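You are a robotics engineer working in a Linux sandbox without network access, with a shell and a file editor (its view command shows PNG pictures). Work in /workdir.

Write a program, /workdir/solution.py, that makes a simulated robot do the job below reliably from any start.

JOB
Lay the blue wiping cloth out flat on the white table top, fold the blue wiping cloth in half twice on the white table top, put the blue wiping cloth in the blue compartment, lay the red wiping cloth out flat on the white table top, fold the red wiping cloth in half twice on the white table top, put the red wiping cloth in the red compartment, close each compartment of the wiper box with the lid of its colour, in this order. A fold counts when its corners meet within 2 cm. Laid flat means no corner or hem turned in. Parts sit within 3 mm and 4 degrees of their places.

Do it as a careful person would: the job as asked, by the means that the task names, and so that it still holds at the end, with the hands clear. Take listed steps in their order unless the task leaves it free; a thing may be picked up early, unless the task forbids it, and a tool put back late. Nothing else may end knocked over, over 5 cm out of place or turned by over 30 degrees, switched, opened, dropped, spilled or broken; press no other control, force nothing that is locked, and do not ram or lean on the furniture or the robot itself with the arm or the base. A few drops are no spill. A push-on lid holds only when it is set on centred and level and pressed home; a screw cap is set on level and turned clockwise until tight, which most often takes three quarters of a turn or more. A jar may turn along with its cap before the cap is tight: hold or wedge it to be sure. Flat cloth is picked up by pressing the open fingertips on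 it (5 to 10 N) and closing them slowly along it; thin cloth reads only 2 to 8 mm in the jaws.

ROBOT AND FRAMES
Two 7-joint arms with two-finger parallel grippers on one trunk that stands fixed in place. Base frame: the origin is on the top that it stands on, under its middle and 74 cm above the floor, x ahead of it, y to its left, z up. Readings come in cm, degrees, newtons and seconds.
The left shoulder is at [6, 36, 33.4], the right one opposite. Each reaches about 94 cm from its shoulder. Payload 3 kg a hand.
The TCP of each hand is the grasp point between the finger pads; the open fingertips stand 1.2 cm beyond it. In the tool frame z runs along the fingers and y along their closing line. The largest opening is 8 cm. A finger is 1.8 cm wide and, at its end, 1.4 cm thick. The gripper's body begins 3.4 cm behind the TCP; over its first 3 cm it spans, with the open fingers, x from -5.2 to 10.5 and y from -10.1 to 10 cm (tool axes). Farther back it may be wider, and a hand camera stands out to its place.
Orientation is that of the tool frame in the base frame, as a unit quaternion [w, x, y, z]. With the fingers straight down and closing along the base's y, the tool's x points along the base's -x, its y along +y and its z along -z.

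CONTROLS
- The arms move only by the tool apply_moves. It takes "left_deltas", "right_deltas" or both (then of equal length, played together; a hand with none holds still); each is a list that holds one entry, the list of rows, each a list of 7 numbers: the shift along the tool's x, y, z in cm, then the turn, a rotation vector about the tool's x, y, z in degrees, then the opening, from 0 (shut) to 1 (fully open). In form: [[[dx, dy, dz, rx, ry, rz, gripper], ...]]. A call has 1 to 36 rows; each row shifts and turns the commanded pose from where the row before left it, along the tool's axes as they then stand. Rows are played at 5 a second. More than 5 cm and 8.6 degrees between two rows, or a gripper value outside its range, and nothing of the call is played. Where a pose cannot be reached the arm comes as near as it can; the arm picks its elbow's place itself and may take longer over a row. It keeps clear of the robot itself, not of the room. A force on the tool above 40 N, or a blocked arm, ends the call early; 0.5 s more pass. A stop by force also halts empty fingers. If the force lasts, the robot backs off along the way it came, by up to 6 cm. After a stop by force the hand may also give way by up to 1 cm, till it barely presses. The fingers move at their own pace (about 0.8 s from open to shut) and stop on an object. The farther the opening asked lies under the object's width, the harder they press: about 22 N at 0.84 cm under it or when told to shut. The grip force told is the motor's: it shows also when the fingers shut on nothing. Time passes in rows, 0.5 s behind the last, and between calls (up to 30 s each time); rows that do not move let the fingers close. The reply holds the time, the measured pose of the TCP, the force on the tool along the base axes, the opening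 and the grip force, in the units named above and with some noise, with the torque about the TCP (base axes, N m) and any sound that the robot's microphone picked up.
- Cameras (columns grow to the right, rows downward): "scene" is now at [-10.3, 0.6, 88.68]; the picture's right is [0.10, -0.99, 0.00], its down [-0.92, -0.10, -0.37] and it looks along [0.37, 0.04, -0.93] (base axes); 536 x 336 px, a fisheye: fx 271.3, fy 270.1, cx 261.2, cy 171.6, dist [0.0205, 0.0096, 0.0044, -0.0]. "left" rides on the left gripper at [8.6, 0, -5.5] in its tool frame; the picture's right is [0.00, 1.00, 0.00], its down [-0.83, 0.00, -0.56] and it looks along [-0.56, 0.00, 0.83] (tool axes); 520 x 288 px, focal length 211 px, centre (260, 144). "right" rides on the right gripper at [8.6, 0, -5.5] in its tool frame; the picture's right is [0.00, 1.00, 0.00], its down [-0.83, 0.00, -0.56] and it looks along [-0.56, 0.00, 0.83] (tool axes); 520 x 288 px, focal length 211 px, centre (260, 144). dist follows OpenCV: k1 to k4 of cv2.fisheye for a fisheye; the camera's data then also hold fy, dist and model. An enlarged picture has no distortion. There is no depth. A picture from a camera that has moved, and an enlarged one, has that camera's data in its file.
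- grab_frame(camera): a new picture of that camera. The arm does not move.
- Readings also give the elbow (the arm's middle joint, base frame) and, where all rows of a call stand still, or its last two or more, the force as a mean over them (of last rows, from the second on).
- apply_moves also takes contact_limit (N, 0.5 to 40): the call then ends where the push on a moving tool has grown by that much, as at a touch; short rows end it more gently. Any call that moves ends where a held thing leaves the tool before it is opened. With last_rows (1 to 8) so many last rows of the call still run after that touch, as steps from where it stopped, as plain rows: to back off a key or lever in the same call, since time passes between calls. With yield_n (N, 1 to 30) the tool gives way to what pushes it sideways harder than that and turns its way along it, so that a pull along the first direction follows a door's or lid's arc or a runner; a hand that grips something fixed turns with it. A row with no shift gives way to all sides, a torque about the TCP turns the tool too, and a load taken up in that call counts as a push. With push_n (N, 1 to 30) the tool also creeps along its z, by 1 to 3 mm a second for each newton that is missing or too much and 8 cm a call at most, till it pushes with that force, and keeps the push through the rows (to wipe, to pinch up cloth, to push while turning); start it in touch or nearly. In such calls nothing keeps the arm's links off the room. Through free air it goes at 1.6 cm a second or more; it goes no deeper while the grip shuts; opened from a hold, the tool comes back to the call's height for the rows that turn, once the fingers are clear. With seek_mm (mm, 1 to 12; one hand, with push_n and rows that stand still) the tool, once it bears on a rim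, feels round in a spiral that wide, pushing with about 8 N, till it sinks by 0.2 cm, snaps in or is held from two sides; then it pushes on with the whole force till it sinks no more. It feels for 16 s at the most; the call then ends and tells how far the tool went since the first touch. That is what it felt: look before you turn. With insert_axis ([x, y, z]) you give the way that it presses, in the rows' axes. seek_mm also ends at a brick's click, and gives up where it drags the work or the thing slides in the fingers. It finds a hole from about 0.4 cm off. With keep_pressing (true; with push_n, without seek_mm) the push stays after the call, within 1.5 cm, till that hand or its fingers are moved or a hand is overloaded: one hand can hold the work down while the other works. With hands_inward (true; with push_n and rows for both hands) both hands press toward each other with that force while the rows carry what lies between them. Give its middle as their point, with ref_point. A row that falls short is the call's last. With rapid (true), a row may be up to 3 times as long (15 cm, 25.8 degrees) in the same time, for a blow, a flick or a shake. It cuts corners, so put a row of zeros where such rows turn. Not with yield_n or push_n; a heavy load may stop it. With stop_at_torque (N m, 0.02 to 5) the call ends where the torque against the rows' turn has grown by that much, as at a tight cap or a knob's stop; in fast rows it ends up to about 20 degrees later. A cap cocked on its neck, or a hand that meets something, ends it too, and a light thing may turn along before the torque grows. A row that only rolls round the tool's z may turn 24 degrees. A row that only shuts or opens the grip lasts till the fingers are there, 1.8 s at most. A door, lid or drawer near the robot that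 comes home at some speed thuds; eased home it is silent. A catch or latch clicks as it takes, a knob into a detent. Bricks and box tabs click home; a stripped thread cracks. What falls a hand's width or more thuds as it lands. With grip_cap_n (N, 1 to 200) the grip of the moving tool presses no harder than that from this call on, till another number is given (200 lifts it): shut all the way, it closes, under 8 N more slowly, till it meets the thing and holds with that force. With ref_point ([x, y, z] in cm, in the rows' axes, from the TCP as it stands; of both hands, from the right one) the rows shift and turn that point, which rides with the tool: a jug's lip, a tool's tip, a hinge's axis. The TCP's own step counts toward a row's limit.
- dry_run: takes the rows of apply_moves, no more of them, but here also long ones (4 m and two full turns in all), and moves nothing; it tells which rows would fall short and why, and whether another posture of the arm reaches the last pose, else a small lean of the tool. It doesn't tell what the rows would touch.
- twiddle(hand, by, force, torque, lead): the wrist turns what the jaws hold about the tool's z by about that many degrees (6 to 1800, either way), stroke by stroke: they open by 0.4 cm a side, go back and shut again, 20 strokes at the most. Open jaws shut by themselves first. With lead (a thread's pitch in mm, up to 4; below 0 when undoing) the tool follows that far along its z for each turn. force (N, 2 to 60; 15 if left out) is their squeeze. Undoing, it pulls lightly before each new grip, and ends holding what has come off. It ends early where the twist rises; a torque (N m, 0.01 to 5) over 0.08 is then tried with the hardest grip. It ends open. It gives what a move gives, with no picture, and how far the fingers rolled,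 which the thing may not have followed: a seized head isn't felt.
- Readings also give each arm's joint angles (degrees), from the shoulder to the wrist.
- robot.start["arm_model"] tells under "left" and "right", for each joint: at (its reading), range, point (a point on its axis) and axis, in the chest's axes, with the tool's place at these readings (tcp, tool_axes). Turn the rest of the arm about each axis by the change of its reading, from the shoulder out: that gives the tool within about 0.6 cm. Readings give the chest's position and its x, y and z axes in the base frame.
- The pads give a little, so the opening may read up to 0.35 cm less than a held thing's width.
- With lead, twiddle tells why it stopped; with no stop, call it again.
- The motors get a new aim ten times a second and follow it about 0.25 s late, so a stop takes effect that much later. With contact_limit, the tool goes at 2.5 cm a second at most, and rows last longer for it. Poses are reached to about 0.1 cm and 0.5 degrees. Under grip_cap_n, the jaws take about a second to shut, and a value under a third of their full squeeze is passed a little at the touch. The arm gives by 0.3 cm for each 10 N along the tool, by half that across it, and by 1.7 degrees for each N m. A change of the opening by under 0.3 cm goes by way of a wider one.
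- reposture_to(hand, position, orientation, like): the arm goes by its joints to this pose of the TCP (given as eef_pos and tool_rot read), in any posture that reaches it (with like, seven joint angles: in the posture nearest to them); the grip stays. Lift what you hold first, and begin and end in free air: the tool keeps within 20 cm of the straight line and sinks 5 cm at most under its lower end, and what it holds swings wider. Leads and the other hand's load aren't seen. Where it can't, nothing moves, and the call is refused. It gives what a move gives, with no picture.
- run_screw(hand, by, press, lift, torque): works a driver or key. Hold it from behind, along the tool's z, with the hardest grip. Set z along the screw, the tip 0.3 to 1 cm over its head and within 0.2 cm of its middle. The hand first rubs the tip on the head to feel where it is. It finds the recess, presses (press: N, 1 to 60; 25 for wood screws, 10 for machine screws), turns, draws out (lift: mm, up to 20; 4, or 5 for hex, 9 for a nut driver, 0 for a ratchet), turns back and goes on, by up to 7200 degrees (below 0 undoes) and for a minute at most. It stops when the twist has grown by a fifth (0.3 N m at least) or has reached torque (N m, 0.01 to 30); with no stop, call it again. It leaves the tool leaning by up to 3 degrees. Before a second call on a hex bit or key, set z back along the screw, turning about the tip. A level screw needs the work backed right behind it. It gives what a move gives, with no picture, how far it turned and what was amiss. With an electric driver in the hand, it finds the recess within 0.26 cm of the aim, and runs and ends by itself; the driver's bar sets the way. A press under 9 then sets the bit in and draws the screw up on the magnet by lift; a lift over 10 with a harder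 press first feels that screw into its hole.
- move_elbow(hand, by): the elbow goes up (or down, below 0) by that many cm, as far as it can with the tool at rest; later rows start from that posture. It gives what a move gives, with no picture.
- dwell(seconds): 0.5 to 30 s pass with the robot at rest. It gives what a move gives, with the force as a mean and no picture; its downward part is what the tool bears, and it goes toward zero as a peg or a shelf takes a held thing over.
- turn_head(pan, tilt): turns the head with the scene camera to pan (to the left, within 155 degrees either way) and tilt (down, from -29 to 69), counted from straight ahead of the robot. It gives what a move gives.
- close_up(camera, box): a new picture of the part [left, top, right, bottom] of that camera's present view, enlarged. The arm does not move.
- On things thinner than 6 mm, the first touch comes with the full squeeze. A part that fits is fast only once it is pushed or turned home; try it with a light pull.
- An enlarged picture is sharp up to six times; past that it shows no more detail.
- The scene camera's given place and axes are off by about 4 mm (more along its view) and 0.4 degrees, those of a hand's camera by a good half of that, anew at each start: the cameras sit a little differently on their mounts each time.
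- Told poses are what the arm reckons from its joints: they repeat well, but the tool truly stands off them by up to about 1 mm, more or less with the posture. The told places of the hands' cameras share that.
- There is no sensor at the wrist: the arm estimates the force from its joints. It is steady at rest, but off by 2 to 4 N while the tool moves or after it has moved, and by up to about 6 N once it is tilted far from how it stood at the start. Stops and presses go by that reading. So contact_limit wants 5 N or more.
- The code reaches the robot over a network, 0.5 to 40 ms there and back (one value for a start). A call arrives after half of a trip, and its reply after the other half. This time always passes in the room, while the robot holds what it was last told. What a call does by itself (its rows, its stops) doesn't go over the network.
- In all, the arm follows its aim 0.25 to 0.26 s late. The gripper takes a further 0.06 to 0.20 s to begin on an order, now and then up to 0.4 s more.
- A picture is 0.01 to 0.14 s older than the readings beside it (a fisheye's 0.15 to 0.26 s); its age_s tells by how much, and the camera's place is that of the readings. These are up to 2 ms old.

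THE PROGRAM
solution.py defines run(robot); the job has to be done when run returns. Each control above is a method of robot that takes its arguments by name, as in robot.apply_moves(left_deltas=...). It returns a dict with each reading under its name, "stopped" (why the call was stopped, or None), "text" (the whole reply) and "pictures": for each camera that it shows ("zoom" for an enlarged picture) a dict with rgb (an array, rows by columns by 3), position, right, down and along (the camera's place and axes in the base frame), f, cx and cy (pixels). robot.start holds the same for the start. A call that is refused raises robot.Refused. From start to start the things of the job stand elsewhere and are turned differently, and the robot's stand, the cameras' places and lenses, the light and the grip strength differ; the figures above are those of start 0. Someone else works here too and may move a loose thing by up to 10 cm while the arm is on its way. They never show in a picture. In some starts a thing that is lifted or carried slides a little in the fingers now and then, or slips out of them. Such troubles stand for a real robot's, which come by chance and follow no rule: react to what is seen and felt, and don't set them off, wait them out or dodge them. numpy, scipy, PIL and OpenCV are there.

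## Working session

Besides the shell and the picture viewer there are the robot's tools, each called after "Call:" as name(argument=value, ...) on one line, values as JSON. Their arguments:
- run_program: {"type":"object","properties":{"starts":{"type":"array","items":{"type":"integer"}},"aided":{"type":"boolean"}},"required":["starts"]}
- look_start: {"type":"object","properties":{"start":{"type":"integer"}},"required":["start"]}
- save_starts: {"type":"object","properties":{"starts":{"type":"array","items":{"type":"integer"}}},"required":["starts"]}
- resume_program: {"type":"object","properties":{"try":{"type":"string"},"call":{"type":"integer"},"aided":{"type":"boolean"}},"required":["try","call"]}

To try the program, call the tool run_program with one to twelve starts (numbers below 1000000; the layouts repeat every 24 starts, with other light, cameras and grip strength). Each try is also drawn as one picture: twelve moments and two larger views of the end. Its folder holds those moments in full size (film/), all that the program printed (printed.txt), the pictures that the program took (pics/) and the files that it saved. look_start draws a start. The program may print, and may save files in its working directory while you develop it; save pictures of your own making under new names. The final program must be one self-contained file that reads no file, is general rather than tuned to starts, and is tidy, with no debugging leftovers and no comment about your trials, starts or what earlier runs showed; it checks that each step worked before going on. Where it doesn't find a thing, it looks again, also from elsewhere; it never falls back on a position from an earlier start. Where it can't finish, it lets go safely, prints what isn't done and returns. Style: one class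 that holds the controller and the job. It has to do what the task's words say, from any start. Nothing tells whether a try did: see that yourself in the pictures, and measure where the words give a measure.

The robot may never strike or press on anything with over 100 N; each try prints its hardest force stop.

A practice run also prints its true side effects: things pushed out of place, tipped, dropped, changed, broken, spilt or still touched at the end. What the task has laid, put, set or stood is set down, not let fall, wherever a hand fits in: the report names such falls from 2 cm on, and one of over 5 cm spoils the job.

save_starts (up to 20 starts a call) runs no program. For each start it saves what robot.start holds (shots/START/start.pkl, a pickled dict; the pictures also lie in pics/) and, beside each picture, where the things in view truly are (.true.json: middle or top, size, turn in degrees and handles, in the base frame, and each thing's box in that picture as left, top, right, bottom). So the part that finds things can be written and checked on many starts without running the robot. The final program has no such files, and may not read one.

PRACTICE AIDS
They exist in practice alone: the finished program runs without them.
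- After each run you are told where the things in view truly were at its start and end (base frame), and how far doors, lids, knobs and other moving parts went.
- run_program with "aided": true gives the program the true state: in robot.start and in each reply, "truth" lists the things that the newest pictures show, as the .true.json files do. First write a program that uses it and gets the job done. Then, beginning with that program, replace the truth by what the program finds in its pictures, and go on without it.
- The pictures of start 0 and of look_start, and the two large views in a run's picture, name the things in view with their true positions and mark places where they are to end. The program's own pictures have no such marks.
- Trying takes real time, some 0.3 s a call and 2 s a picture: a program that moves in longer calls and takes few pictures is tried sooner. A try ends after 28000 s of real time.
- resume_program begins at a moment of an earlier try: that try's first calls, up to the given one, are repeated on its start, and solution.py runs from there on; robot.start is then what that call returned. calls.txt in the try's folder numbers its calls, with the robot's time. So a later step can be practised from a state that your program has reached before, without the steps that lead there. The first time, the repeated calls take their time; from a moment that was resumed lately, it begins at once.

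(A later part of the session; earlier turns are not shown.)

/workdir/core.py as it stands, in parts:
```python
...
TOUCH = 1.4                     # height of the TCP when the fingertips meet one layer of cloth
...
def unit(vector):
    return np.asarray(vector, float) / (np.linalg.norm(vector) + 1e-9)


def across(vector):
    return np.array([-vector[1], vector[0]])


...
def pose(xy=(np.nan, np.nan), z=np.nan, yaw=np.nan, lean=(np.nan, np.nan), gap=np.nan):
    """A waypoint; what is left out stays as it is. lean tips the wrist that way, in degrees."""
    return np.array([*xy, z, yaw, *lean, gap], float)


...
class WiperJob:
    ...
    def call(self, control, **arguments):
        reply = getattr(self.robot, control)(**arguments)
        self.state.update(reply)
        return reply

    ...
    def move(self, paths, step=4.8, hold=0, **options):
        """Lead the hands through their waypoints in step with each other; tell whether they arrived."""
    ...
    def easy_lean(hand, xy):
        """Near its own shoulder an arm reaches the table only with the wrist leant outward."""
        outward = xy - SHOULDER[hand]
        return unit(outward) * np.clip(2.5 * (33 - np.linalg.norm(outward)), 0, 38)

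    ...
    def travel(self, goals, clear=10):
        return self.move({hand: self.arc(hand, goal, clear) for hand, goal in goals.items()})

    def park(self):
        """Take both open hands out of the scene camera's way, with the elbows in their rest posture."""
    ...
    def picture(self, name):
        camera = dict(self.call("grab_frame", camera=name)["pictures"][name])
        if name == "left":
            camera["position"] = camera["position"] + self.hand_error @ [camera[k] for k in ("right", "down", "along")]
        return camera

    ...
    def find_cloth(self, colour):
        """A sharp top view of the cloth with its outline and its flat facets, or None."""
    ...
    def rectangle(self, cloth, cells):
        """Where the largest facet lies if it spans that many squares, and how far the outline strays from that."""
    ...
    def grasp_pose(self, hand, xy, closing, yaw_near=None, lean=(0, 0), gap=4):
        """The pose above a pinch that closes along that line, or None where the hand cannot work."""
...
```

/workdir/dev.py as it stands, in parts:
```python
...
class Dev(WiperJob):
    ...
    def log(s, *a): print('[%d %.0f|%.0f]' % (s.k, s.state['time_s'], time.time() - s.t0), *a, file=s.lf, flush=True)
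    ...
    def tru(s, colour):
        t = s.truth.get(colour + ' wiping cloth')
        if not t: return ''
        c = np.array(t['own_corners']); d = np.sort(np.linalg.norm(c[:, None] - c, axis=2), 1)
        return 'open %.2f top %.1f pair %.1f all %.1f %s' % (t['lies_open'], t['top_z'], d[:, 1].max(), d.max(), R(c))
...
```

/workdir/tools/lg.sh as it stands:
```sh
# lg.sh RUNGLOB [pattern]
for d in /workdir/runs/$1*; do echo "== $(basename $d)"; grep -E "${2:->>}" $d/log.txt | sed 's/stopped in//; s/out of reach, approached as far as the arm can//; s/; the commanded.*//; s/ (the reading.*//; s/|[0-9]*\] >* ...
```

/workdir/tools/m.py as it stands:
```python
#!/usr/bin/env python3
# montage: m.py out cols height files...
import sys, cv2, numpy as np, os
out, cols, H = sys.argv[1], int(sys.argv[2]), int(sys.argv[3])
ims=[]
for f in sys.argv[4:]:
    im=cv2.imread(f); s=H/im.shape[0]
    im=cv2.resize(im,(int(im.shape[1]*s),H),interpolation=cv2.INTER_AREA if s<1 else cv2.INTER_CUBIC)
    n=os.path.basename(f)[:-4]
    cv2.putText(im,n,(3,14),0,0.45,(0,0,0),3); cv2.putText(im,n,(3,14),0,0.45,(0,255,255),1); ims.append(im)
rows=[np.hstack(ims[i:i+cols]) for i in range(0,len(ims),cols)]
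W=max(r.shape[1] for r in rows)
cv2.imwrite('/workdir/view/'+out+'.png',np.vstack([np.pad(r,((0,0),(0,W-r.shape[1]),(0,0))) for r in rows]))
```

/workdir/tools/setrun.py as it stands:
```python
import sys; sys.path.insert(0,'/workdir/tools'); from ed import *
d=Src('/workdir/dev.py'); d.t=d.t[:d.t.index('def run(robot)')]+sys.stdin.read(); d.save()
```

View /workdir/view/a.png

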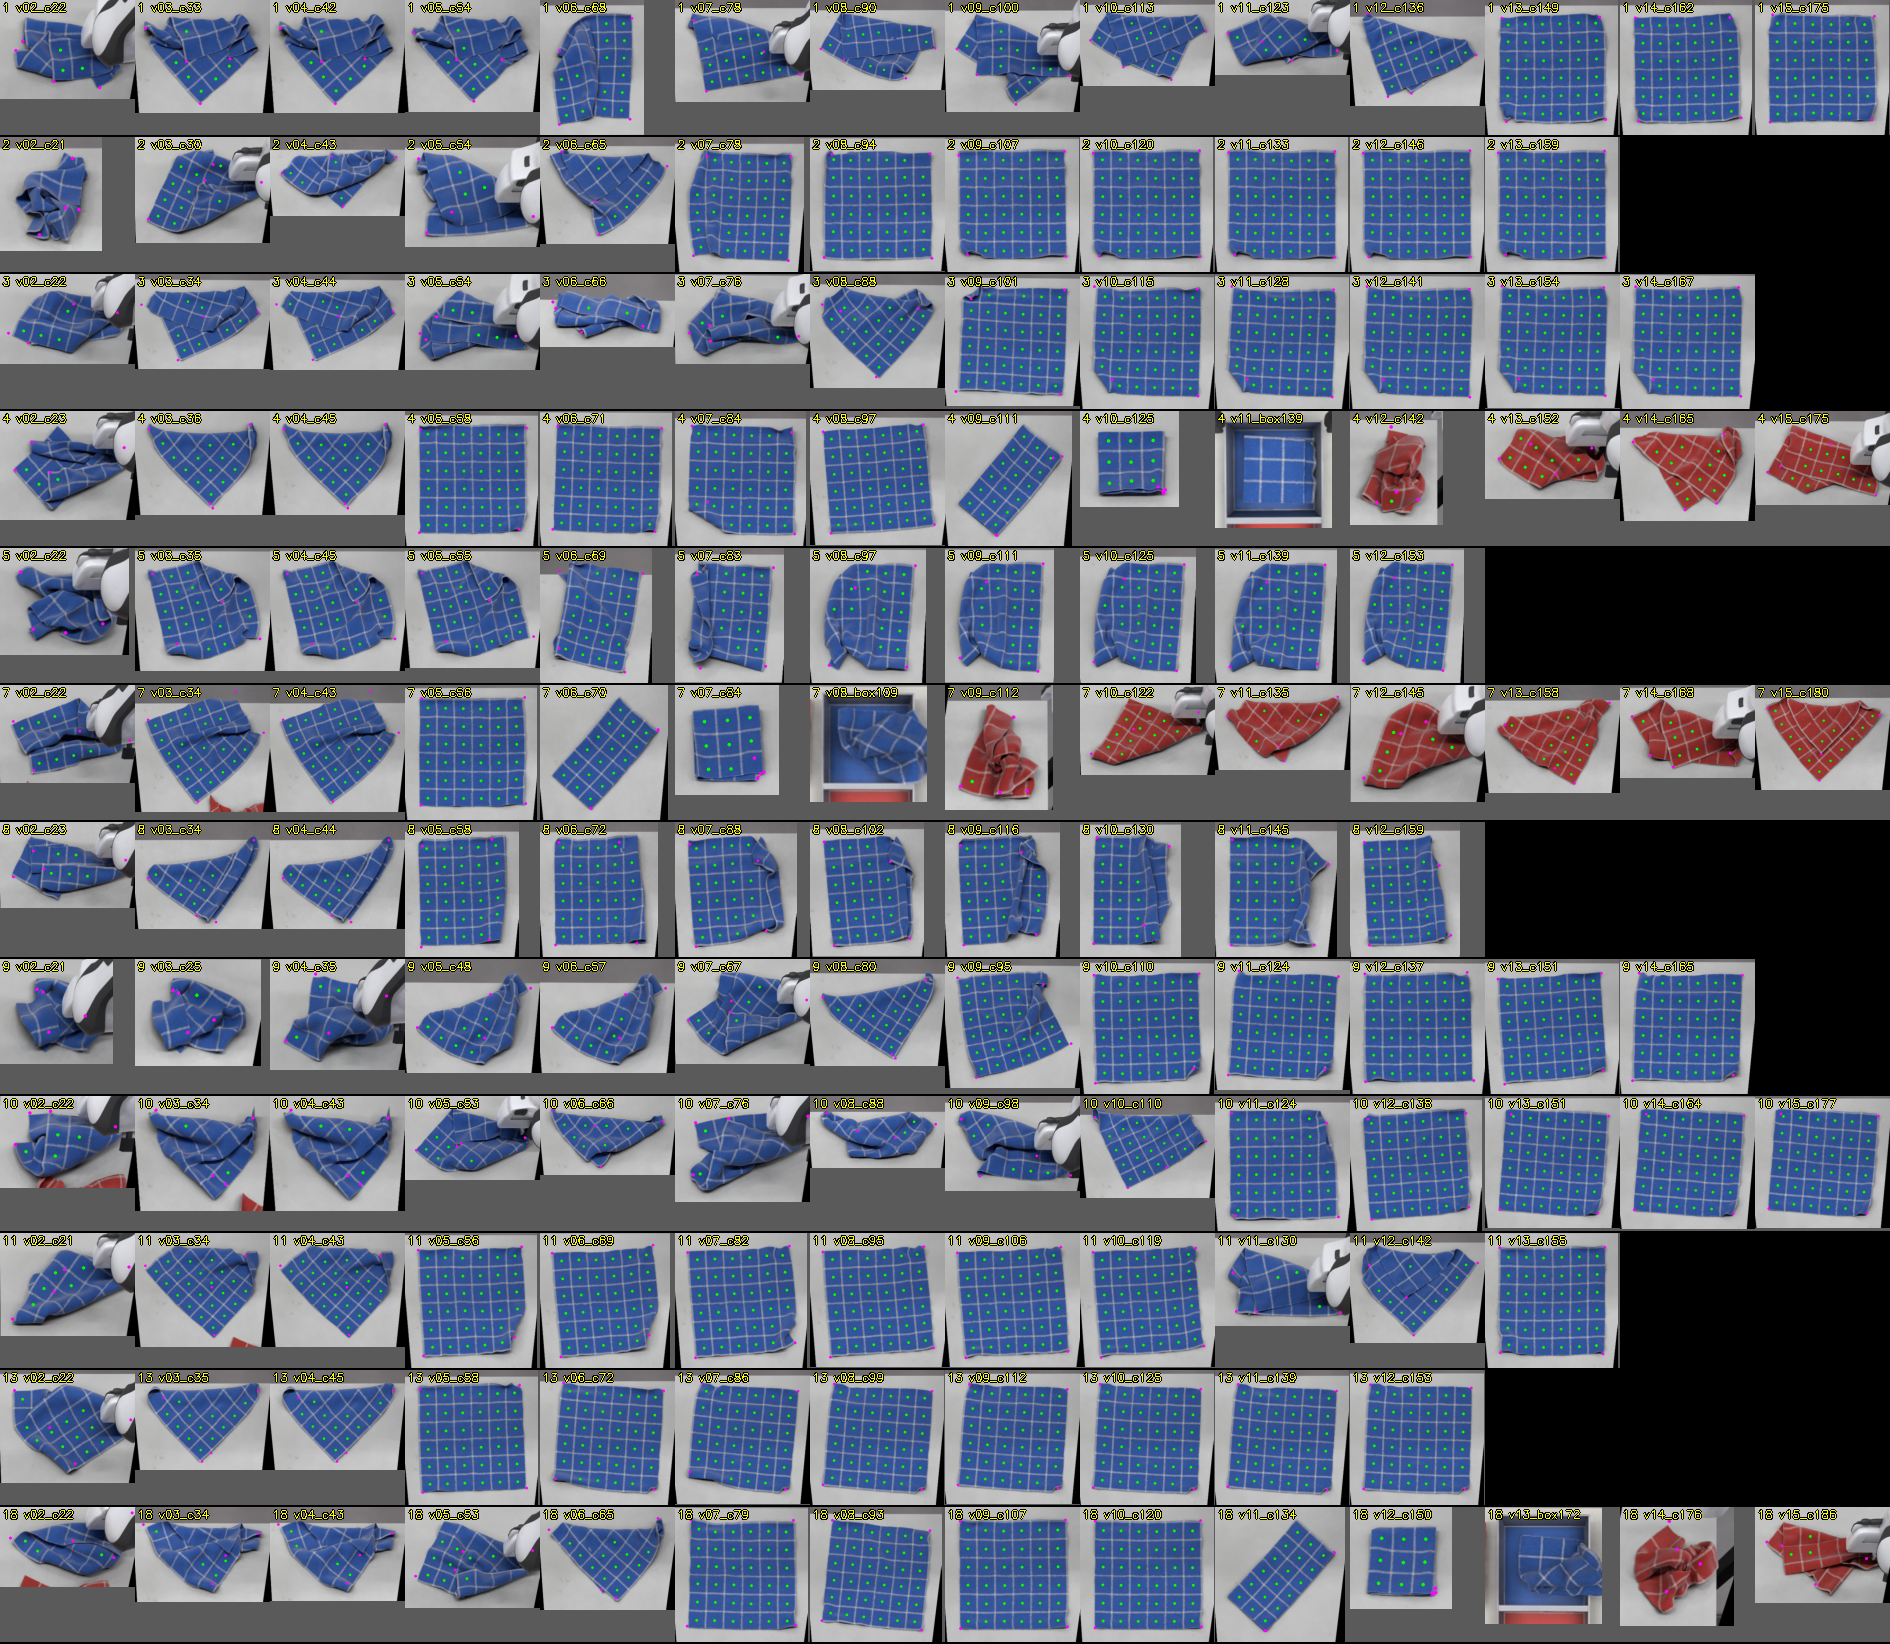

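```bash
cd /workdir && python3 tools/m.py a 4 460 runs/026_start1/v15* runs/026_start2/v{08,13}* runs/026_start3/v{09,14}* runs/026_start4/v{05,08}* runs/026_start9/v14* runs/026_start10/v15* runs/026_start13/v{05,12}* runs/026_start11/v08*; for s in 2 4 11 13 18; do bash tools/lg.sh 026_start$s/ 'see|pinch' 200 | sed -n '1p;10,28p' | sed 's/pair [0-9.]* all [0-9.]*//'; done
```

```text
== calls.txt
== v03_c30.png
== v04_c43.png
== v05_c54.png
== v06_c65.png
== v07_c78.png
== v08_c94.png
== v09_c107.png
== v10_c120.png
== v11_c133.png
== v12_c146.png
== v13_c159.png
== calls.txt
== v03_c36.png
== v04_c45.png
== v05_c58.png
== v06_c71.png
== v07_c84.png
== v08_c97.png
== v09_c111.png
== v10_c125.png
== v11_box139.png
== v12_c142.png
== v13_c152.png
== v14_c165.png
== v15_c175.png
== v16_c187.png
== v17_c201.png
== v18_c210.png
== v19_c219.png
== v20_c230.png
== v21_c239.png
== calls.txt
== v03_c34.png
== v04_c43.png
== v05_c56.png
== v06_c69.png
== v07_c82.png
== v08_c95.png
== v09_c106.png
== v10_c119.png
== v11_c130.png
== v12_c142.png
== v13_c155.png
== calls.txt
== v03_c35.png
== v04_c45.png
== v05_c58.png
== v06_c72.png
== v07_c86.png
== v08_c99.png
== v09_c112.png
== v10_c125.png
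== v11_c139.png
== v12_c153.png
== calls.txt
== v03_c34.png
== v04_c43.png
== v05_c53.png
== v06_c65.png
== v07_c79.png
== v08_c93.png
== v09_c107.png
== v10_c120.png
== v11_c134.png
== v12_c150.png
== v13_box172.png
== v14_c176.png
== v15_c186.png
== v16_c198.png
== v17_c211.png
== v18_c224.png
== v19_c237.png
== v20_c250.png
== v21_c263.pnggrep: /workdir/runs/026_start2/calls.txt/log.txt: Not a directory
grep: /workdir/runs/026_start2/film/log.txt: No such file or directory
grep: /workdir/runs/026_start2/film.png/log.txt: Not a directory
grep: /workdir/runs/026_start2/log.txt/log.txt: Not a directory
grep: /workdir/runs/026_start2/pics/log.txt: No such file or directory
grep: /workdir/runs/026_start2/printed.txt/log.txt: Not a directory
grep: /workdir/runs/026_start2/solution.py/log.txt: Not a directory
grep: /workdir/runs/026_start2/v01_c12.png/log.txt: Not a directory
grep: /workdir/runs/026_start2/v02_c21.png/log.txt: Not a directory
grep: /workdir/runs/026_start2/v03_c30.png/log.txt: Not a directory
grep: /workdir/runs/026_start2/v04_c43.png/log.txt: Not a directory
grep: /workdir/runs/026_start2/v05_c54.png/log.txt: Not a directory
grep: /workdir/runs/026_start2/v06_c65.png/log.txt: Not a directory
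grep: /workdir/runs/026_start2/v07_c78.png/log.txt: Not a directory
grep: /workdir/runs/026_start2/v08_c94.png/log.txt: Not a directory
grep: /workdir/runs/026_start2/v09_c107.png/log.txt: Not a directory
grep: /workdir/runs/026_start2/v10_c120.png/log.txt: Not a directory
grep: /workdir/runs/026_start2/v11_c133.png/log.txt: Not a directory
grep: /workdir/runs/026_start2/v12_c146.png/log.txt: Not a directory
grep: /workdir/runs/026_start2/v13_c159.png/log.txt: Not a directory
grep: /workdir/runs/026_start4/calls.txt/log.txt: Not a directory
grep: /workdir/runs/026_start4/film/log.txt: No such file or directory
grep: /workdir/runs/026_start4/film.png/log.txt: Not a directory
grep: /workdir/runs/026_start4/log.txt/log.txt: Not a directory
grep: /workdir/runs/026_start4/pics/log.txt: No such file or directory
grep: /workdir/runs/026_start4/printed.txt/log.txt: Not a directory
grep: /workdir/runs/026_start4/solution.py/log.txt: Not a directory
grep: /workdir/runs/026_start4/v01_c12.png/log.txt: Not a directory
grep: /workdir/runs/026_start4/v02_c23.png/log.txt: Not a directory
grep: /workdir/runs/026_start4/v03_c36.png/log.txt: Not a directory
grep: /workdir/runs/026_start4/v04_c45.png/log.txt: Not a directory
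grep: /workdir/runs/026_start4/v05_c58.png/log.txt: Not a directory
grep: /workdir/runs/026_start4/v06_c71.png/log.txt: Not a directory
grep: /workdir/runs/026_start4/v07_c84.png/log.txt: Not a directory
grep: /workdir/runs/026_start4/v08_c97.png/log.txt: Not a directory
grep: /workdir/runs/026_start4/v09_c111.png/log.txt: Not a directory
grep: /workdir/runs/026_start4/v10_c125.png/log.txt: Not a directory
grep: /workdir/runs/026_start4/v11_box139.png/log.txt: Not a directory
grep: /workdir/runs/026_start4/v12_c142.png/log.txt: Not a directory
grep: /workdir/runs/026_start4/v13_c152.png/log.txt: Not a directory
grep: /workdir/runs/026_start4/v14_c165.png/log.txt: Not a directory
grep: /workdir/runs/026_start4/v15_c175.png/log.txt: Not a directory
grep: /workdir/runs/026_start4/v16_c187.png/log.txt: Not a directory
grep: /workdir/runs/026_start4/v17_c201.png/log.txt: Not a directory
grep: /workdir/runs/026_start4/v18_c210.png/log.txt: Not a directory
grep: /workdir/runs/026_start4/v19_c219.png/log.txt: Not a directory
grep: /workdir/runs/026_start4/v20_c230.png/log.txt: Not a directory
grep: /workdir/runs/026_start4/v21_c239.png/log.txt: Not a directory
grep: /workdir/runs/026_start4/v22_c249.png/log.txt: Not a directory
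grep: /workdir/runs/026_start4/v23_c262.png/log.txt: Not a directory
grep: /workdir/runs/026_start4/v24_c275.png/log.txt: Not a directory
grep: /workdir/runs/026_start4/v25_c289.png/log.txt: Not a directory
grep: /workdir/runs/026_start4/v26_c303.png/log.txt: Not a directory
grep: /workdir/runs/026_start11/calls.txt/log.txt: Not a directory
grep: /workdir/runs/026_start11/film/log.txt: No such file or directory
grep: /workdir/runs/026_start11/film.png/log.txt: Not a directory
grep: /workdir/runs/026_start11/log.txt/log.txt: Not a directory
grep: /workdir/runs/026_start11/pics/log.txt: No such file or directory
grep: /workdir/runs/026_start11/printed.txt/log.txt: Not a directory
grep: /workdir/runs/026_start11/solution.py/log.txt: Not a directory
grep: /workdir/runs/026_start11/v01_c12.png/log.txt: Not a directory
grep: /workdir/runs/026_start11/v02_c21.png/log.txt: Not a directory
grep: /workdir/runs/026_start11/v03_c34.png/log.txt: Not a directory
grep: /workdir/runs/026_start11/v04_c43.png/log.txt: Not a directory
grep: /workdir/runs/026_start11/v05_c56.png/log.txt: Not a directory
grep: /workdir/runs/026_start11/v06_c69.png/log.txt: Not a directory
grep: /workdir/runs/026_start11/v07_c82.png/log.txt: Not a directory
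grep: /workdir/runs/026_start11/v08_c95.png/log.txt: Not a directory
grep: /workdir/runs/026_start11/v09_c106.png/log.txt: Not a directory
grep: /workdir/runs/026_start11/v10_c119.png/log.txt: Not a directory
grep: /workdir/runs/026_start11/v11_c130.png/log.txt: Not a directory
grep: /workdir/runs/026_start11/v12_c142.png/log.txt: Not a directory
grep: /workdir/runs/026_start11/v13_c155.png/log.txt: Not a directory
grep: /workdir/runs/026_start13/calls.txt/log.txt: Not a directory
grep: /workdir/runs/026_start13/film/log.txt: No such file or directory
grep: /workdir/runs/026_start13/film.png/log.txt: Not a directory
grep: /workdir/runs/026_start13/log.txt/log.txt: Not a directory
grep: /workdir/runs/026_start13/pics/log.txt: No such file or directory
grep: /workdir/runs/026_start13/printed.txt/log.txt: Not a directory
grep: /workdir/runs/026_start13/solution.py/log.txt: Not a directory
grep: /workdir/runs/026_start13/v01_c12.png/log.txt: Not a directory
grep: /workdir/runs/026_start13/v02_c22.png/log.txt: Not a directory
grep: /workdir/runs/026_start13/v03_c35.png/log.txt: Not a directory
grep: /workdir/runs/026_start13/v04_c45.png/log.txt: Not a directory
grep: /workdir/runs/026_start13/v05_c58.png/log.txt: Not a directory
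grep: /workdir/runs/026_start13/v06_c72.png/log.txt: Not a directory
grep: /workdir/runs/026_start13/v07_c86.png/log.txt: Not a directory
grep: /workdir/runs/026_start13/v08_c99.png/log.txt: Not a directory
grep: /workdir/runs/026_start13/v09_c112.png/log.txt: Not a directory
grep: /workdir/runs/026_start13/v10_c125.png/log.txt: Not a directory
grep: /workdir/runs/026_start13/v11_c139.png/log.txt: Not a directory
grep: /workdir/runs/026_start13/v12_c153.png/log.txt: Not a directory
grep: /workdir/runs/026_start18/calls.txt/log.txt: Not a directory
grep: /workdir/runs/026_start18/film/log.txt: No such file or directory
grep: /workdir/runs/026_start18/film.png/log.txt: Not a directory
grep: /workdir/runs/026_start18/log.txt/log.txt: Not a directory
grep: /workdir/runs/026_start18/pics/log.txt: No such file or directory
grep: /workdir/runs/026_start18/printed.txt/log.txt: Not a directory
grep: /workdir/runs/026_start18/solution.py/log.txt: Not a directory
grep: /workdir/runs/026_start18/v01_c12.png/log.txt: Not a directory
grep: /workdir/runs/026_start18/v02_c22.png/log.txt: Not a directory
grep: /workdir/runs/026_start18/v03_c34.png/log.txt: Not a directory
grep: /workdir/runs/026_start18/v04_c43.png/log.txt: Not a directory
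grep: /workdir/runs/026_start18/v05_c53.png/log.txt: Not a directory
grep: /workdir/runs/026_start18/v06_c65.png/log.txt: Not a directory
grep: /workdir/runs/026_start18/v07_c79.png/log.txt: Not a directory
grep: /workdir/runs/026_start18/v08_c93.png/log.txt: Not a directory
grep: /workdir/runs/026_start18/v09_c107.png/log.txt: Not a directory
grep: /workdir/runs/026_start18/v10_c120.png/log.txt: Not a directory
grep: /workdir/runs/026_start18/v11_c134.png/log.txt: Not a directory
grep: /workdir/runs/026_start18/v12_c150.png/log.txt: Not a directory
grep: /workdir/runs/026_start18/v13_box172.png/log.txt: Not a directory
grep: /workdir/runs/026_start18/v14_c176.png/log.txt: Not a directory
grep: /workdir/runs/026_start18/v15_c186.png/log.txt: Not a directory
grep: /workdir/runs/026_start18/v16_c198.png/log.txt: Not a directory
grep: /workdir/runs/026_start18/v17_c211.png/log.txt: Not a directory
grep: /workdir/runs/026_start18/v18_c224.png/log.txt: Not a directory
grep: /workdir/runs/026_start18/v19_c237.png/log.txt: Not a directory
grep: /workdir/runs/026_start18/v20_c250.png/log.txt: Not a directory
grep: /workdir/runs/026_start18/v21_c263.png/log.txt: Not a directory
grep: /workdir/runs/026_start18/v22_c277.png/log.txt: Not a directory
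grep: /workdir/runs/026_start18/v23_c290.png/log.txt: Not a directory
grep: /workdir/runs/026_start18/v24_c303.png/log.txt: Not a directory
grep: /workdir/runs/026_start18/v25_c316.png/log.txt: Not a directory
```

View /workdir/view/a.png

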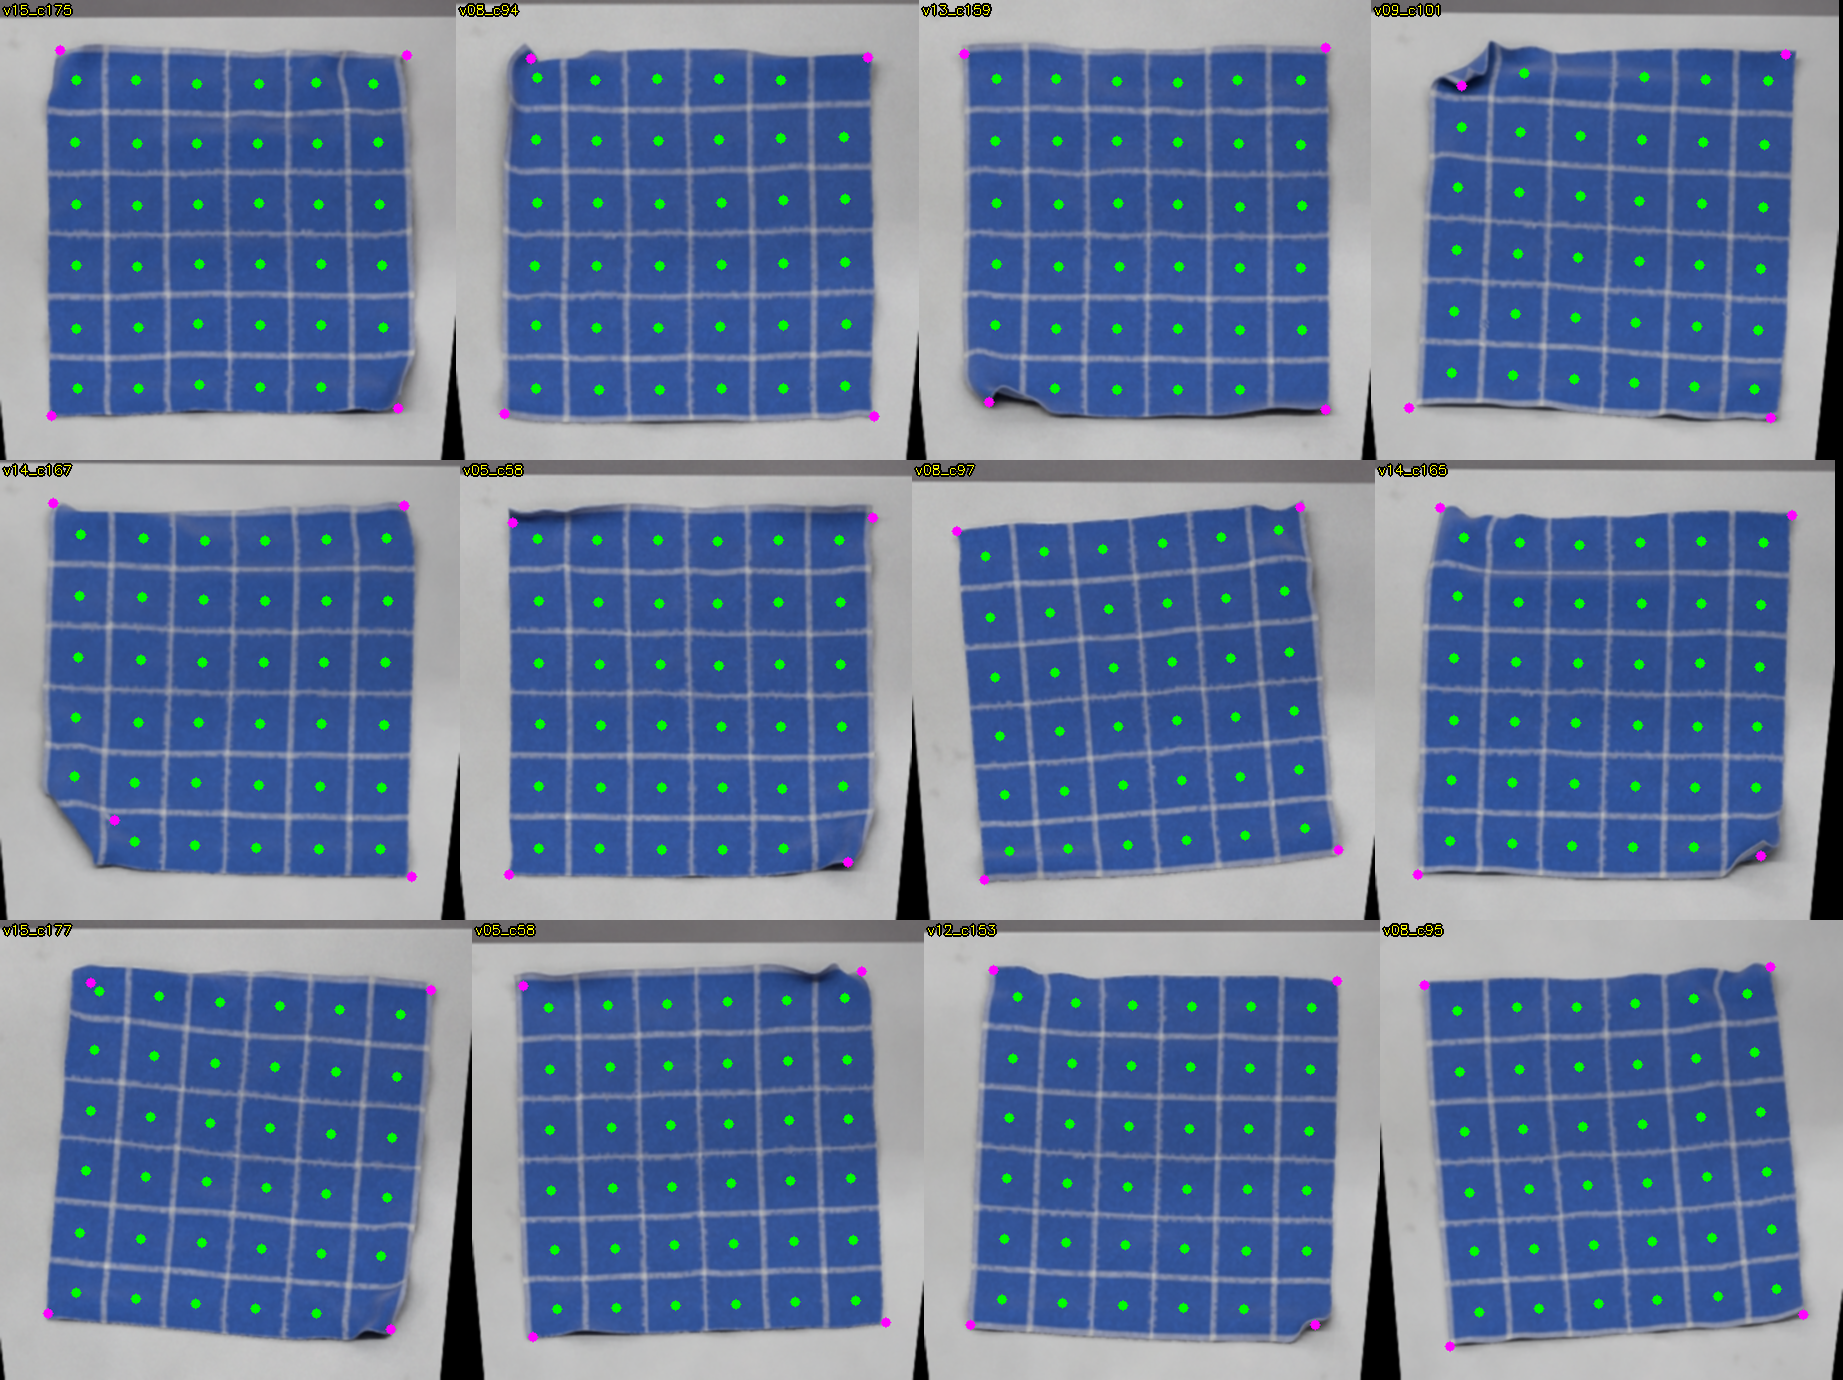

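```bash
cd /workdir && cat > tools/lg.sh <<'E'
# lg.sh RUN [pattern] [width] [starts..]
R=$1; P=${2:->>}; W=${3:-190}; shift 3 2>/dev/null && L="$@" || L=""
if [ -z "$L" ]; then D=$(ls -dv /workdir/runs/${R}_*); else D=$(for s in $L; do echo /workdir/runs/${R}_start$s; done); fi
for d in $D; do echo "== $(basename $d)"; grep -E "$P" $d/log.txt | sed 's/stopped in//; s/out of reach, approached as far as the arm can//; s/; the commanded.*//; s/ (the reading.*//; s/|[0-9]*\] >*/]/' | cut -c1-$W; done
E
bash tools/lg.sh 026 'STOP|REFUS|!|NO surv|pinch False' 130;  for s in 4 7 18; do bash tools/lg.sh 026 'see|pinch|inbox' 200 $s | grep -B7 inbox; done; sed -n 56,60p runs/026_start4/calls.txt
python3 tools/setrun.py <<'E'
def run(robot):
    s = Dev(robot); s.park(); c = s.find_cloth('blue'); q = s.rectangle(c, (6, 6)); h = 'right'
    out = min([unit(np.array([a, b]) @ q.axes) for a in (1, -1) for b in (1, -1)], key=lambda v: v.sum())
    tip = q.middle + 21.0 * out
    def look(t):
        s.move({h: [pose(z=6), pose(tip, 7)]}); s.picture(h); s.log('>>', t, s.tru('blue'))
    g = s.grasp_pose(h, tip - 8 * out, across(out), gap=0); g[4:6] = s.easy_lean(h, tip) @ out * out
    s.travel({h: g}); look('before')
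    s.move({h: [pose(tip - 8 * out), pose(z=TOUCH + 0.3)]}, step=2); s.move({h: [pose(tip + 2 * out)]}, step=0.8); look('hover sweep')
    for d in (3.5, 1.5):
        s.move({h: [pose(tip - 8 * out), pose(z=TOUCH + 0.3)]}, step=2); s.move({h: [pose(tip - d * out), pose(z=TOUCH - 0.2)]}, step=0.8, hold=10); look('press %.1f' % d)
    s.move({h: [pose(tip - 8 * out), pose(z=TOUCH + 0.3)]}, step=2); s.move({h: [pose(tip - 2.5 * out), pose(z=TOUCH - 0.6)]}, step=0.8); s.call('dwell', seconds=10); look('long press')
    s.call('dwell', seconds=5); look('wait')
    s.park(); s.find_cloth('blue')
E
```

```text
== 026_start1
[50 92] pinch False r [42,-12,131] w0.24 l [34,-3,-49] w0.00
== 026_start2
[84 161] STOP  row 1 (right hand): the force on the tool passed its limit at 40 N
== 026_start3
[114 225] NO survey 27.2 62.0
== 026_start4
[151 279] NO survey 28.399998 62.5
[174 326] NO survey 28.866669 62.5
[206 382] pinch False r [60,-5,90] w0.00
[215 394] pinch False r [57,-8,-0] w0.00
[218 400] NO survey 28.8 62.5
[229 419] NO survey 28.8 62.5
[235 428] pinch False l [49,-2,-17] w0.00
[248 455] NO survey 28.8 62.5
== 026_start5
[51 105] pinch False r [43,-18,16] w0.08
== 026_start7
[111 209] NO survey 28.266666 61.5
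[121 227] NO survey 28.266666 61.5
[134 253] NO survey 28.266666 61.5
[144 271] NO survey 28.266666 61.5
[157 295] NO survey 28.266666 61.5
[167 314] NO survey 28.266666 61.5
[179 338] NO survey 28.266666 61.5
[192 361] NO survey 28.266666 61.5
[206 384] NO survey 28.266666 61.5
[221 414] NO survey 28.266666 61.5
[235 443] NO survey 28.266666 61.5
[245 461] NO survey 28.266666 61.5
[249 466] NO survey 28.266666 61.5
[259 485] NO survey 28.266666 61.5
[263 491] NO survey 28.266666 61.5
[273 509] NO survey 28.266666 61.5
[285 537] NO survey 28.266666 61.5
[295 555] NO survey 28.266666 61.5
== 026_start8
[11 23] NO survey 27.266666 63.25
[79 136] STOP  row 1 (right hand): the force on the tool passed its limit at 40 N
[80 137] STOP  row 1 (right hand): the force on the tool passed its limit at 40 N
[87 152] NO survey 27.533333 63.25
[101 175] NO survey 27.533333 63.25
[115 198] NO survey 27.533333 63.25
[144 246] NO survey 27.866669 63.25
== 026_start9
== 026_start10
== 026_start11
[102 183] pinch False r [29,-15,94] w0.00 l [28,5,-86] w0.25
[114 201] pinch False r [31,-18,4] w0.00 l [51,-16,-176] w0.22
== 026_start13
== 026_start18
[140 263] STOP  row 1 (right hand): the force on the tool passed its limit at 40 N
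[175 328] NO survey 23.866669 61.25
[185 346] NO survey 23.866669 61.25
[197 373] NO survey 23.866669 61.25
[210 397] NO survey 23.866669 61.25
[223 420] NO survey 23.866669 61.25
[236 444] NO survey 23.866669 61.25
[249 468] NO survey 23.866669 61.25
[262 490] NO survey 23.866669 61.25
[276 514] NO survey 23.866669 61.25
[289 537] NO survey 23.866669 61.25
[302 561] NO survey 23.866669 61.25
[315 585] NO survey 23.866669 61.25
[320 591] STOP  row 3 (left hand): the arm was blocked (arm near the other arm)
[321 594] STOP  row 13 (left hand): the arm was blocked (arm near the other arm)
[327 599] STOP  row 1 (right hand): the force on the tool passed its limit at 40 N
[91 161] pinch True r [58,-11,88] w0.19 l [59,7,-92] w0.18
[97 176] see v08 area 838 [36] (6, 6) lack 0.8 exc 0.2 open 0.99 top 1.4 pair 29.1 all 41.5 [[30.8,-20.6,0.1],[59.4,-17.4,1.4],[57.4,11.3,0.5],[28.4,9.0,0.1]]
[104 188] pinch True r [45,-18,95] w0.28 l [43,9,-85] w0.28
[111 203] see v09 area 421 [18] (6, 3) lack 0.6 exc 0.2 open 0.52 top 1.3 pair 2.6 all 29.7 [[49.5,-16.8,0.1],[49.1,-14.2,0.1],[26.8,2.3,0.1],[26.7,2.0,0.1]]
[118 216] pinch True r [38,-6,51] w0.79 l [46,3,-129] w0.60
[125 231] see v10 area 188 [9] (3, 3) lack 0.9 exc -0.0 open 0.25 top 2.2 pair 1.6 all 2.2 [[41.5,-9.9,0.2],[42.2,-8.3,1.5],[40.8,-9.6,1.4],[41.2,-9.5,1.5]]
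[134 244] pinch True l [54,-2,-89] w0.36
[139 258] inbox open 0.27 top 2.6 pair 2.1 all 2.4 [[55.4,29.9,1.1],[53.9,31.1,2.6],[55.4,32.0,1.2],[55.0,32.1,1.5]]
[50 93] pinch True r [35,3,32] w0.23 l [52,14,-148] w0.27
[56 107] see v05 area 837 [36] (6, 6) lack 0.9 exc 0.1 open 0.98 top 1.5 pair 29.0 all 41.3 [[58.9,-15.1,0.3],[58.6,13.4,0.9],[29.2,13.6,0.1],[29.5,-15.4,0.2]]
[63 120] pinch True r [43,-14,90] w0.27 l [43,13,-90] w0.27
[70 136] see v06 area 426 [18] (6, 3) lack 0.7 exc 0.5 open 0.51 top 1.2 pair 0.4 all 29.7 [[48.3,-16.2,0.5],[25.7,3.1,0.1],[25.6,2.9,0.2],[47.9,-16.2,0.7]]
[77 150] pinch True r [37,-6,49] w0.42 l [45,4,-131] w0.38
[84 166] see v07 area 233 [8] (3, 3) lack 0.3 exc 1.3 open 0.27 top 2.0 pair 3.7 all 4.6 [[40.3,-9.3,0.2],[39.3,-8.7,0.3],[40.7,-10.1,0.9],[43.8,-8.0,0.1]]
[94 180] pinch True l [53,-2,-85] w0.84
[109 205] inbox open 0.32 top 6.7 pair 5.5 all 16.1 [[42.0,24.6,0.1],[46.9,23.3,2.2],[55.6,33.1,0.9],[54.1,31.0,0.5]]
[114 210] pinch True r [57,-17,90] w0.18 l [57,4,-90] w0.18
[120 224] see v10 area 832 [36] (6, 6) lack 0.9 exc 0.1 open 1.00 top 1.1 pair 29.1 all 41.2 [[56.2,-20.7,0.6],[27.1,-20.9,0.7],[26.9,8.2,0.1],[56.1,8.2,1.1]]
[127 236] pinch True r [41,-19,90] w0.28 l [41,7,-90] w0.28
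[134 252] see v11 area 415 [18] (6, 3) lack 0.8 exc 0.4 open 0.51 top 1.1 pair 0.5 all 29.6 [[47.8,-20.0,0.5],[47.9,-19.9,0.9],[25.8,-0.7,0.4],[25.8,-0.3,0.1]]
[143 271] pinch True r [37,-10,48] w0.46 l [45,-0,-132] w0.42
[150 287] see v12 area 208 [9] (3, 3) lack 0.6 exc 0.5 open 0.25 top 2.1 pair 1.0 all 1.5 [[39.6,-14.0,0.1],[40.6,-13.9,0.1],[39.6,-13.2,1.0],[39.4,-13.4,0.3]]
[159 300] pinch True l [53,-7,-93] w0.20
[172 322] inbox open 0.26 top 8.4 pair 4.0 all 11.8 [[45.4,19.4,1.2],[53.3,24.9,1.2],[54.1,25.1,0.9],[44.9,19.1,5.2]]
56 105.4 s apply_moves
57 105.5 s grab_frame
58 105.5 s close_up
59 108.9 s apply_moves
60 108.9 s grab_frame
```

Call:
resume_program(try="026_start4", call=58, aided=true)

```text
start 4: the program ran to its end; ended at 149 s after 30 calls; force stops 2, the hardest at 40 N; side effects: none; picture: runs/027_start4/film.png
truly, at the start (base frame, cm): blue wiping cloth middle [47.4, -18.1, 1.9], its own corners [[46.9, -18.7, 0.1], [42.6, -7.7, 0.1], [44.3, -19.0, 5.0], [56.2, -20.0, 0.1]], 26% lying open; white table top top [19.5, 11.0, 0.0], turned 90.0 degrees; blue compartment top [48.3, 39.0, 0.4], turned 90.0 degrees; red wiping cloth middle [23.4, -16.2, 1.4], its own corners [[23.9, -26.2, 0.1], [26.6, -17.5, 0.1], [29.5, -3.4, 0.1], [12.9, -19.6, 0.1]], 32% lying open; red compartment top [28.7, 39.0, 0.4], turned 90.0 degrees; blue lid middle [15.4, 62.7, 1.8], turned 20.0 degrees; red lid middle [43.3, 73.7, 1.8], turned -37.0 degrees
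truly, at the end (base frame, cm): blue wiping cloth middle [44.3, -0.4, 0.2], its own corners [[58.4, -14.8, 1.5], [31.2, -13.5, 0.1], [29.7, 14.4, 0.1], [57.9, 14.1, 1.7]], 97% lying open; white table top top [19.5, 11.0, 0.0], turned 90.0 degrees; blue compartment top [48.3, 39.0, 0.4], turned 90.0 degrees; red wiping cloth middle [48.0, -44.6, 2.1], its own corners [[43.4, -48.8, 0.1], [42.7, -39.6, 0.1], [59.5, -42.8, 0.1], [45.1, -44.0, 2.2]], 21% lying open; red compartment top [28.7, 39.0, 0.4], turned 90.0 degrees; blue lid middle [15.4, 62.7, 1.8], turned 20.0 degrees; red lid middle [43.3, 73.7, 1.8], turned -37.0 degrees; wiper box middle [38.5, 39.0, 2.5], turned 90.0 degrees
```

```bash
cd /workdir; bash tools/lg.sh 027 . 200;  python3 tools/m.py a 3 340 $(ls runs/027_start4/pics/*_right.png | tail -6)
```

```text
== 027_start4
[1 107]app r [53.02,-43.98,16.97] F [-0.0,0.0,-1.0] w 4.0 q [-17,4,7,142,-0,35,-99]
[1 107]app l [47.08,61.96,17.05] F [-0.0,-1.0,-1.0] w 4.04 q [-47,5,15,140,-2,36,-121]
[2 107] survey 27.866669 62.5
[3 107] see v01 area 826 [35] (6, 6) lack 2.0 exc 0.0 open 0.96 top 1.7 pair 28.2 all 40.9 [[58.3,-14.8,1.6],[30.6,-12.9,0.1],[29.7,14.4,0.1],[57.9,14.1,1.7]]
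[4 110]app r [35.42,-8.86,10.04] F [0.0,0.0,0.0] w 0.0 q [15,6,27,155,-7,23,3]
[5 112]app r [29.76,-14.62,7.01] F [1.0,1.0,0.0] w 0.0 q [13,3,27,168,-8,11,3]
[6 112] before open 0.96 top 1.7 pair 28.2 all 40.9 [[58.3,-14.8,1.6],[30.6,-12.9,0.1],[29.7,14.4,0.1],[57.9,14.1,1.7]]
[7 114]app r [35.42,-8.95,1.73] F [-1.0,1.0,2.0] w 0.0 q [24,22,12,151,-28,11,18]
[8 117]app r [28.37,-15.99,1.77] F [0.0,2.0,-1.0] w 0.0 q [35,16,-3,166,-38,-0,25]
[9 118]app r [29.74,-14.61,7.07] F [-2.0,-0.0,-1.0] w 0.0 q [10,3,30,168,-8,12,3]
[10 118] hover sweep open 0.97 top 1.7 pair 28.2 all 41.0 [[58.4,-14.8,1.5],[31.3,-13.4,0.1],[29.7,14.4,0.1],[57.9,14.1,1.7]]
[11 120]app r [35.5,-8.86,1.81] F [-0.0,0.0,2.0] w 0.0 q [26,22,11,151,-25,11,16]
[12 124]app r [32.25,-12.08,1.42] F [-0.0,2.0,3.0] w 0.0 q [29,20,6,158,-29,5,19]
[13 125]app r [29.81,-14.57,7.08] F [1.0,1.0,0.0] w 0.0 q [13,3,27,168,-8,12,2]
[14 125] press 3.5 open 0.97 top 1.7 pair 28.2 all 41.0 [[58.4,-14.8,1.5],[31.3,-13.4,0.1],[29.7,14.4,0.1],[57.9,14.1,1.7]]
[15 127]app r [35.48,-8.89,1.84] F [0.0,1.0,1.0] w 0.0 q [24,22,12,150,-27,11,18]
[16 131]app r [30.94,-13.46,1.45] F [0.0,1.0,4.0] w 0.0 q [30,19,4,161,-34,3,22]
[17 132]app r [29.81,-14.54,7.15] F [1.0,2.0,0.0] w 0.0 q [10,3,29,168,-8,12,2]
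[18 132] press 1.5 open 0.97 top 1.7 pair 28.2 all 41.0 [[58.4,-14.8,1.5],[31.2,-13.5,0.1],[29.7,14.4,0.1],[57.9,14.1,1.7]]
[19 134]app r [35.48,-8.87,1.91] F [0.0,2.0,0.0] w 0.0 q [24,22,12,151,-27,11,17]
[20 136]app r [31.62,-12.72,1.43] F [0.0,1.0,4.0] w 0.0 q [29,19,6,159,-32,4,21]
[22 138]app r [31.61,-12.74,1.51] F [-1.0,2.0,2.0] w 0.0 q [29,19,6,159,-32,4,21]
[22 138] STOP  row 1 (right hand): the force on the tool passed its limit at 40 N
[23 138] long press open 0.97 top 1.7 pair 28.2 all 41.0 [[58.4,-14.8,1.5],[31.2,-13.8,0.1],[29.7,14.4,0.1],[57.9,14.1,1.7]]
[25 144]app r [29.88,-14.54,6.84] F [1.0,2.0,-1.0] w 0.0 q [12,4,27,168,-10,11,4]
[26 144] wait open 0.97 top 1.7 pair 28.2 all 41.0 [[58.4,-14.8,1.5],[31.2,-13.5,0.1],[29.7,14.4,0.1],[57.9,14.1,1.7]]
[27 146]app r [29.78,-14.54,9.84] F [1.0,0.0,0.0] w 5.96 q [13,-5,32,169,9,18,-9]
[28 149]app r [53.04,-44.0,16.96] F [-1.0,1.0,0.0] w 3.96 q [-12,4,2,142,-0,35,-99]
[29 149] survey 27.866669 62.5
[30 149] see v02 area 834 [36] (6, 6) lack 1.4 exc 0.1 open 0.97 top 1.7 pair 28.2 all 41.0 [[58.4,-14.8,1.5],[31.2,-13.5,0.1],[29.7,14.4,0.1],[57.9,14.1,1.7]]
```

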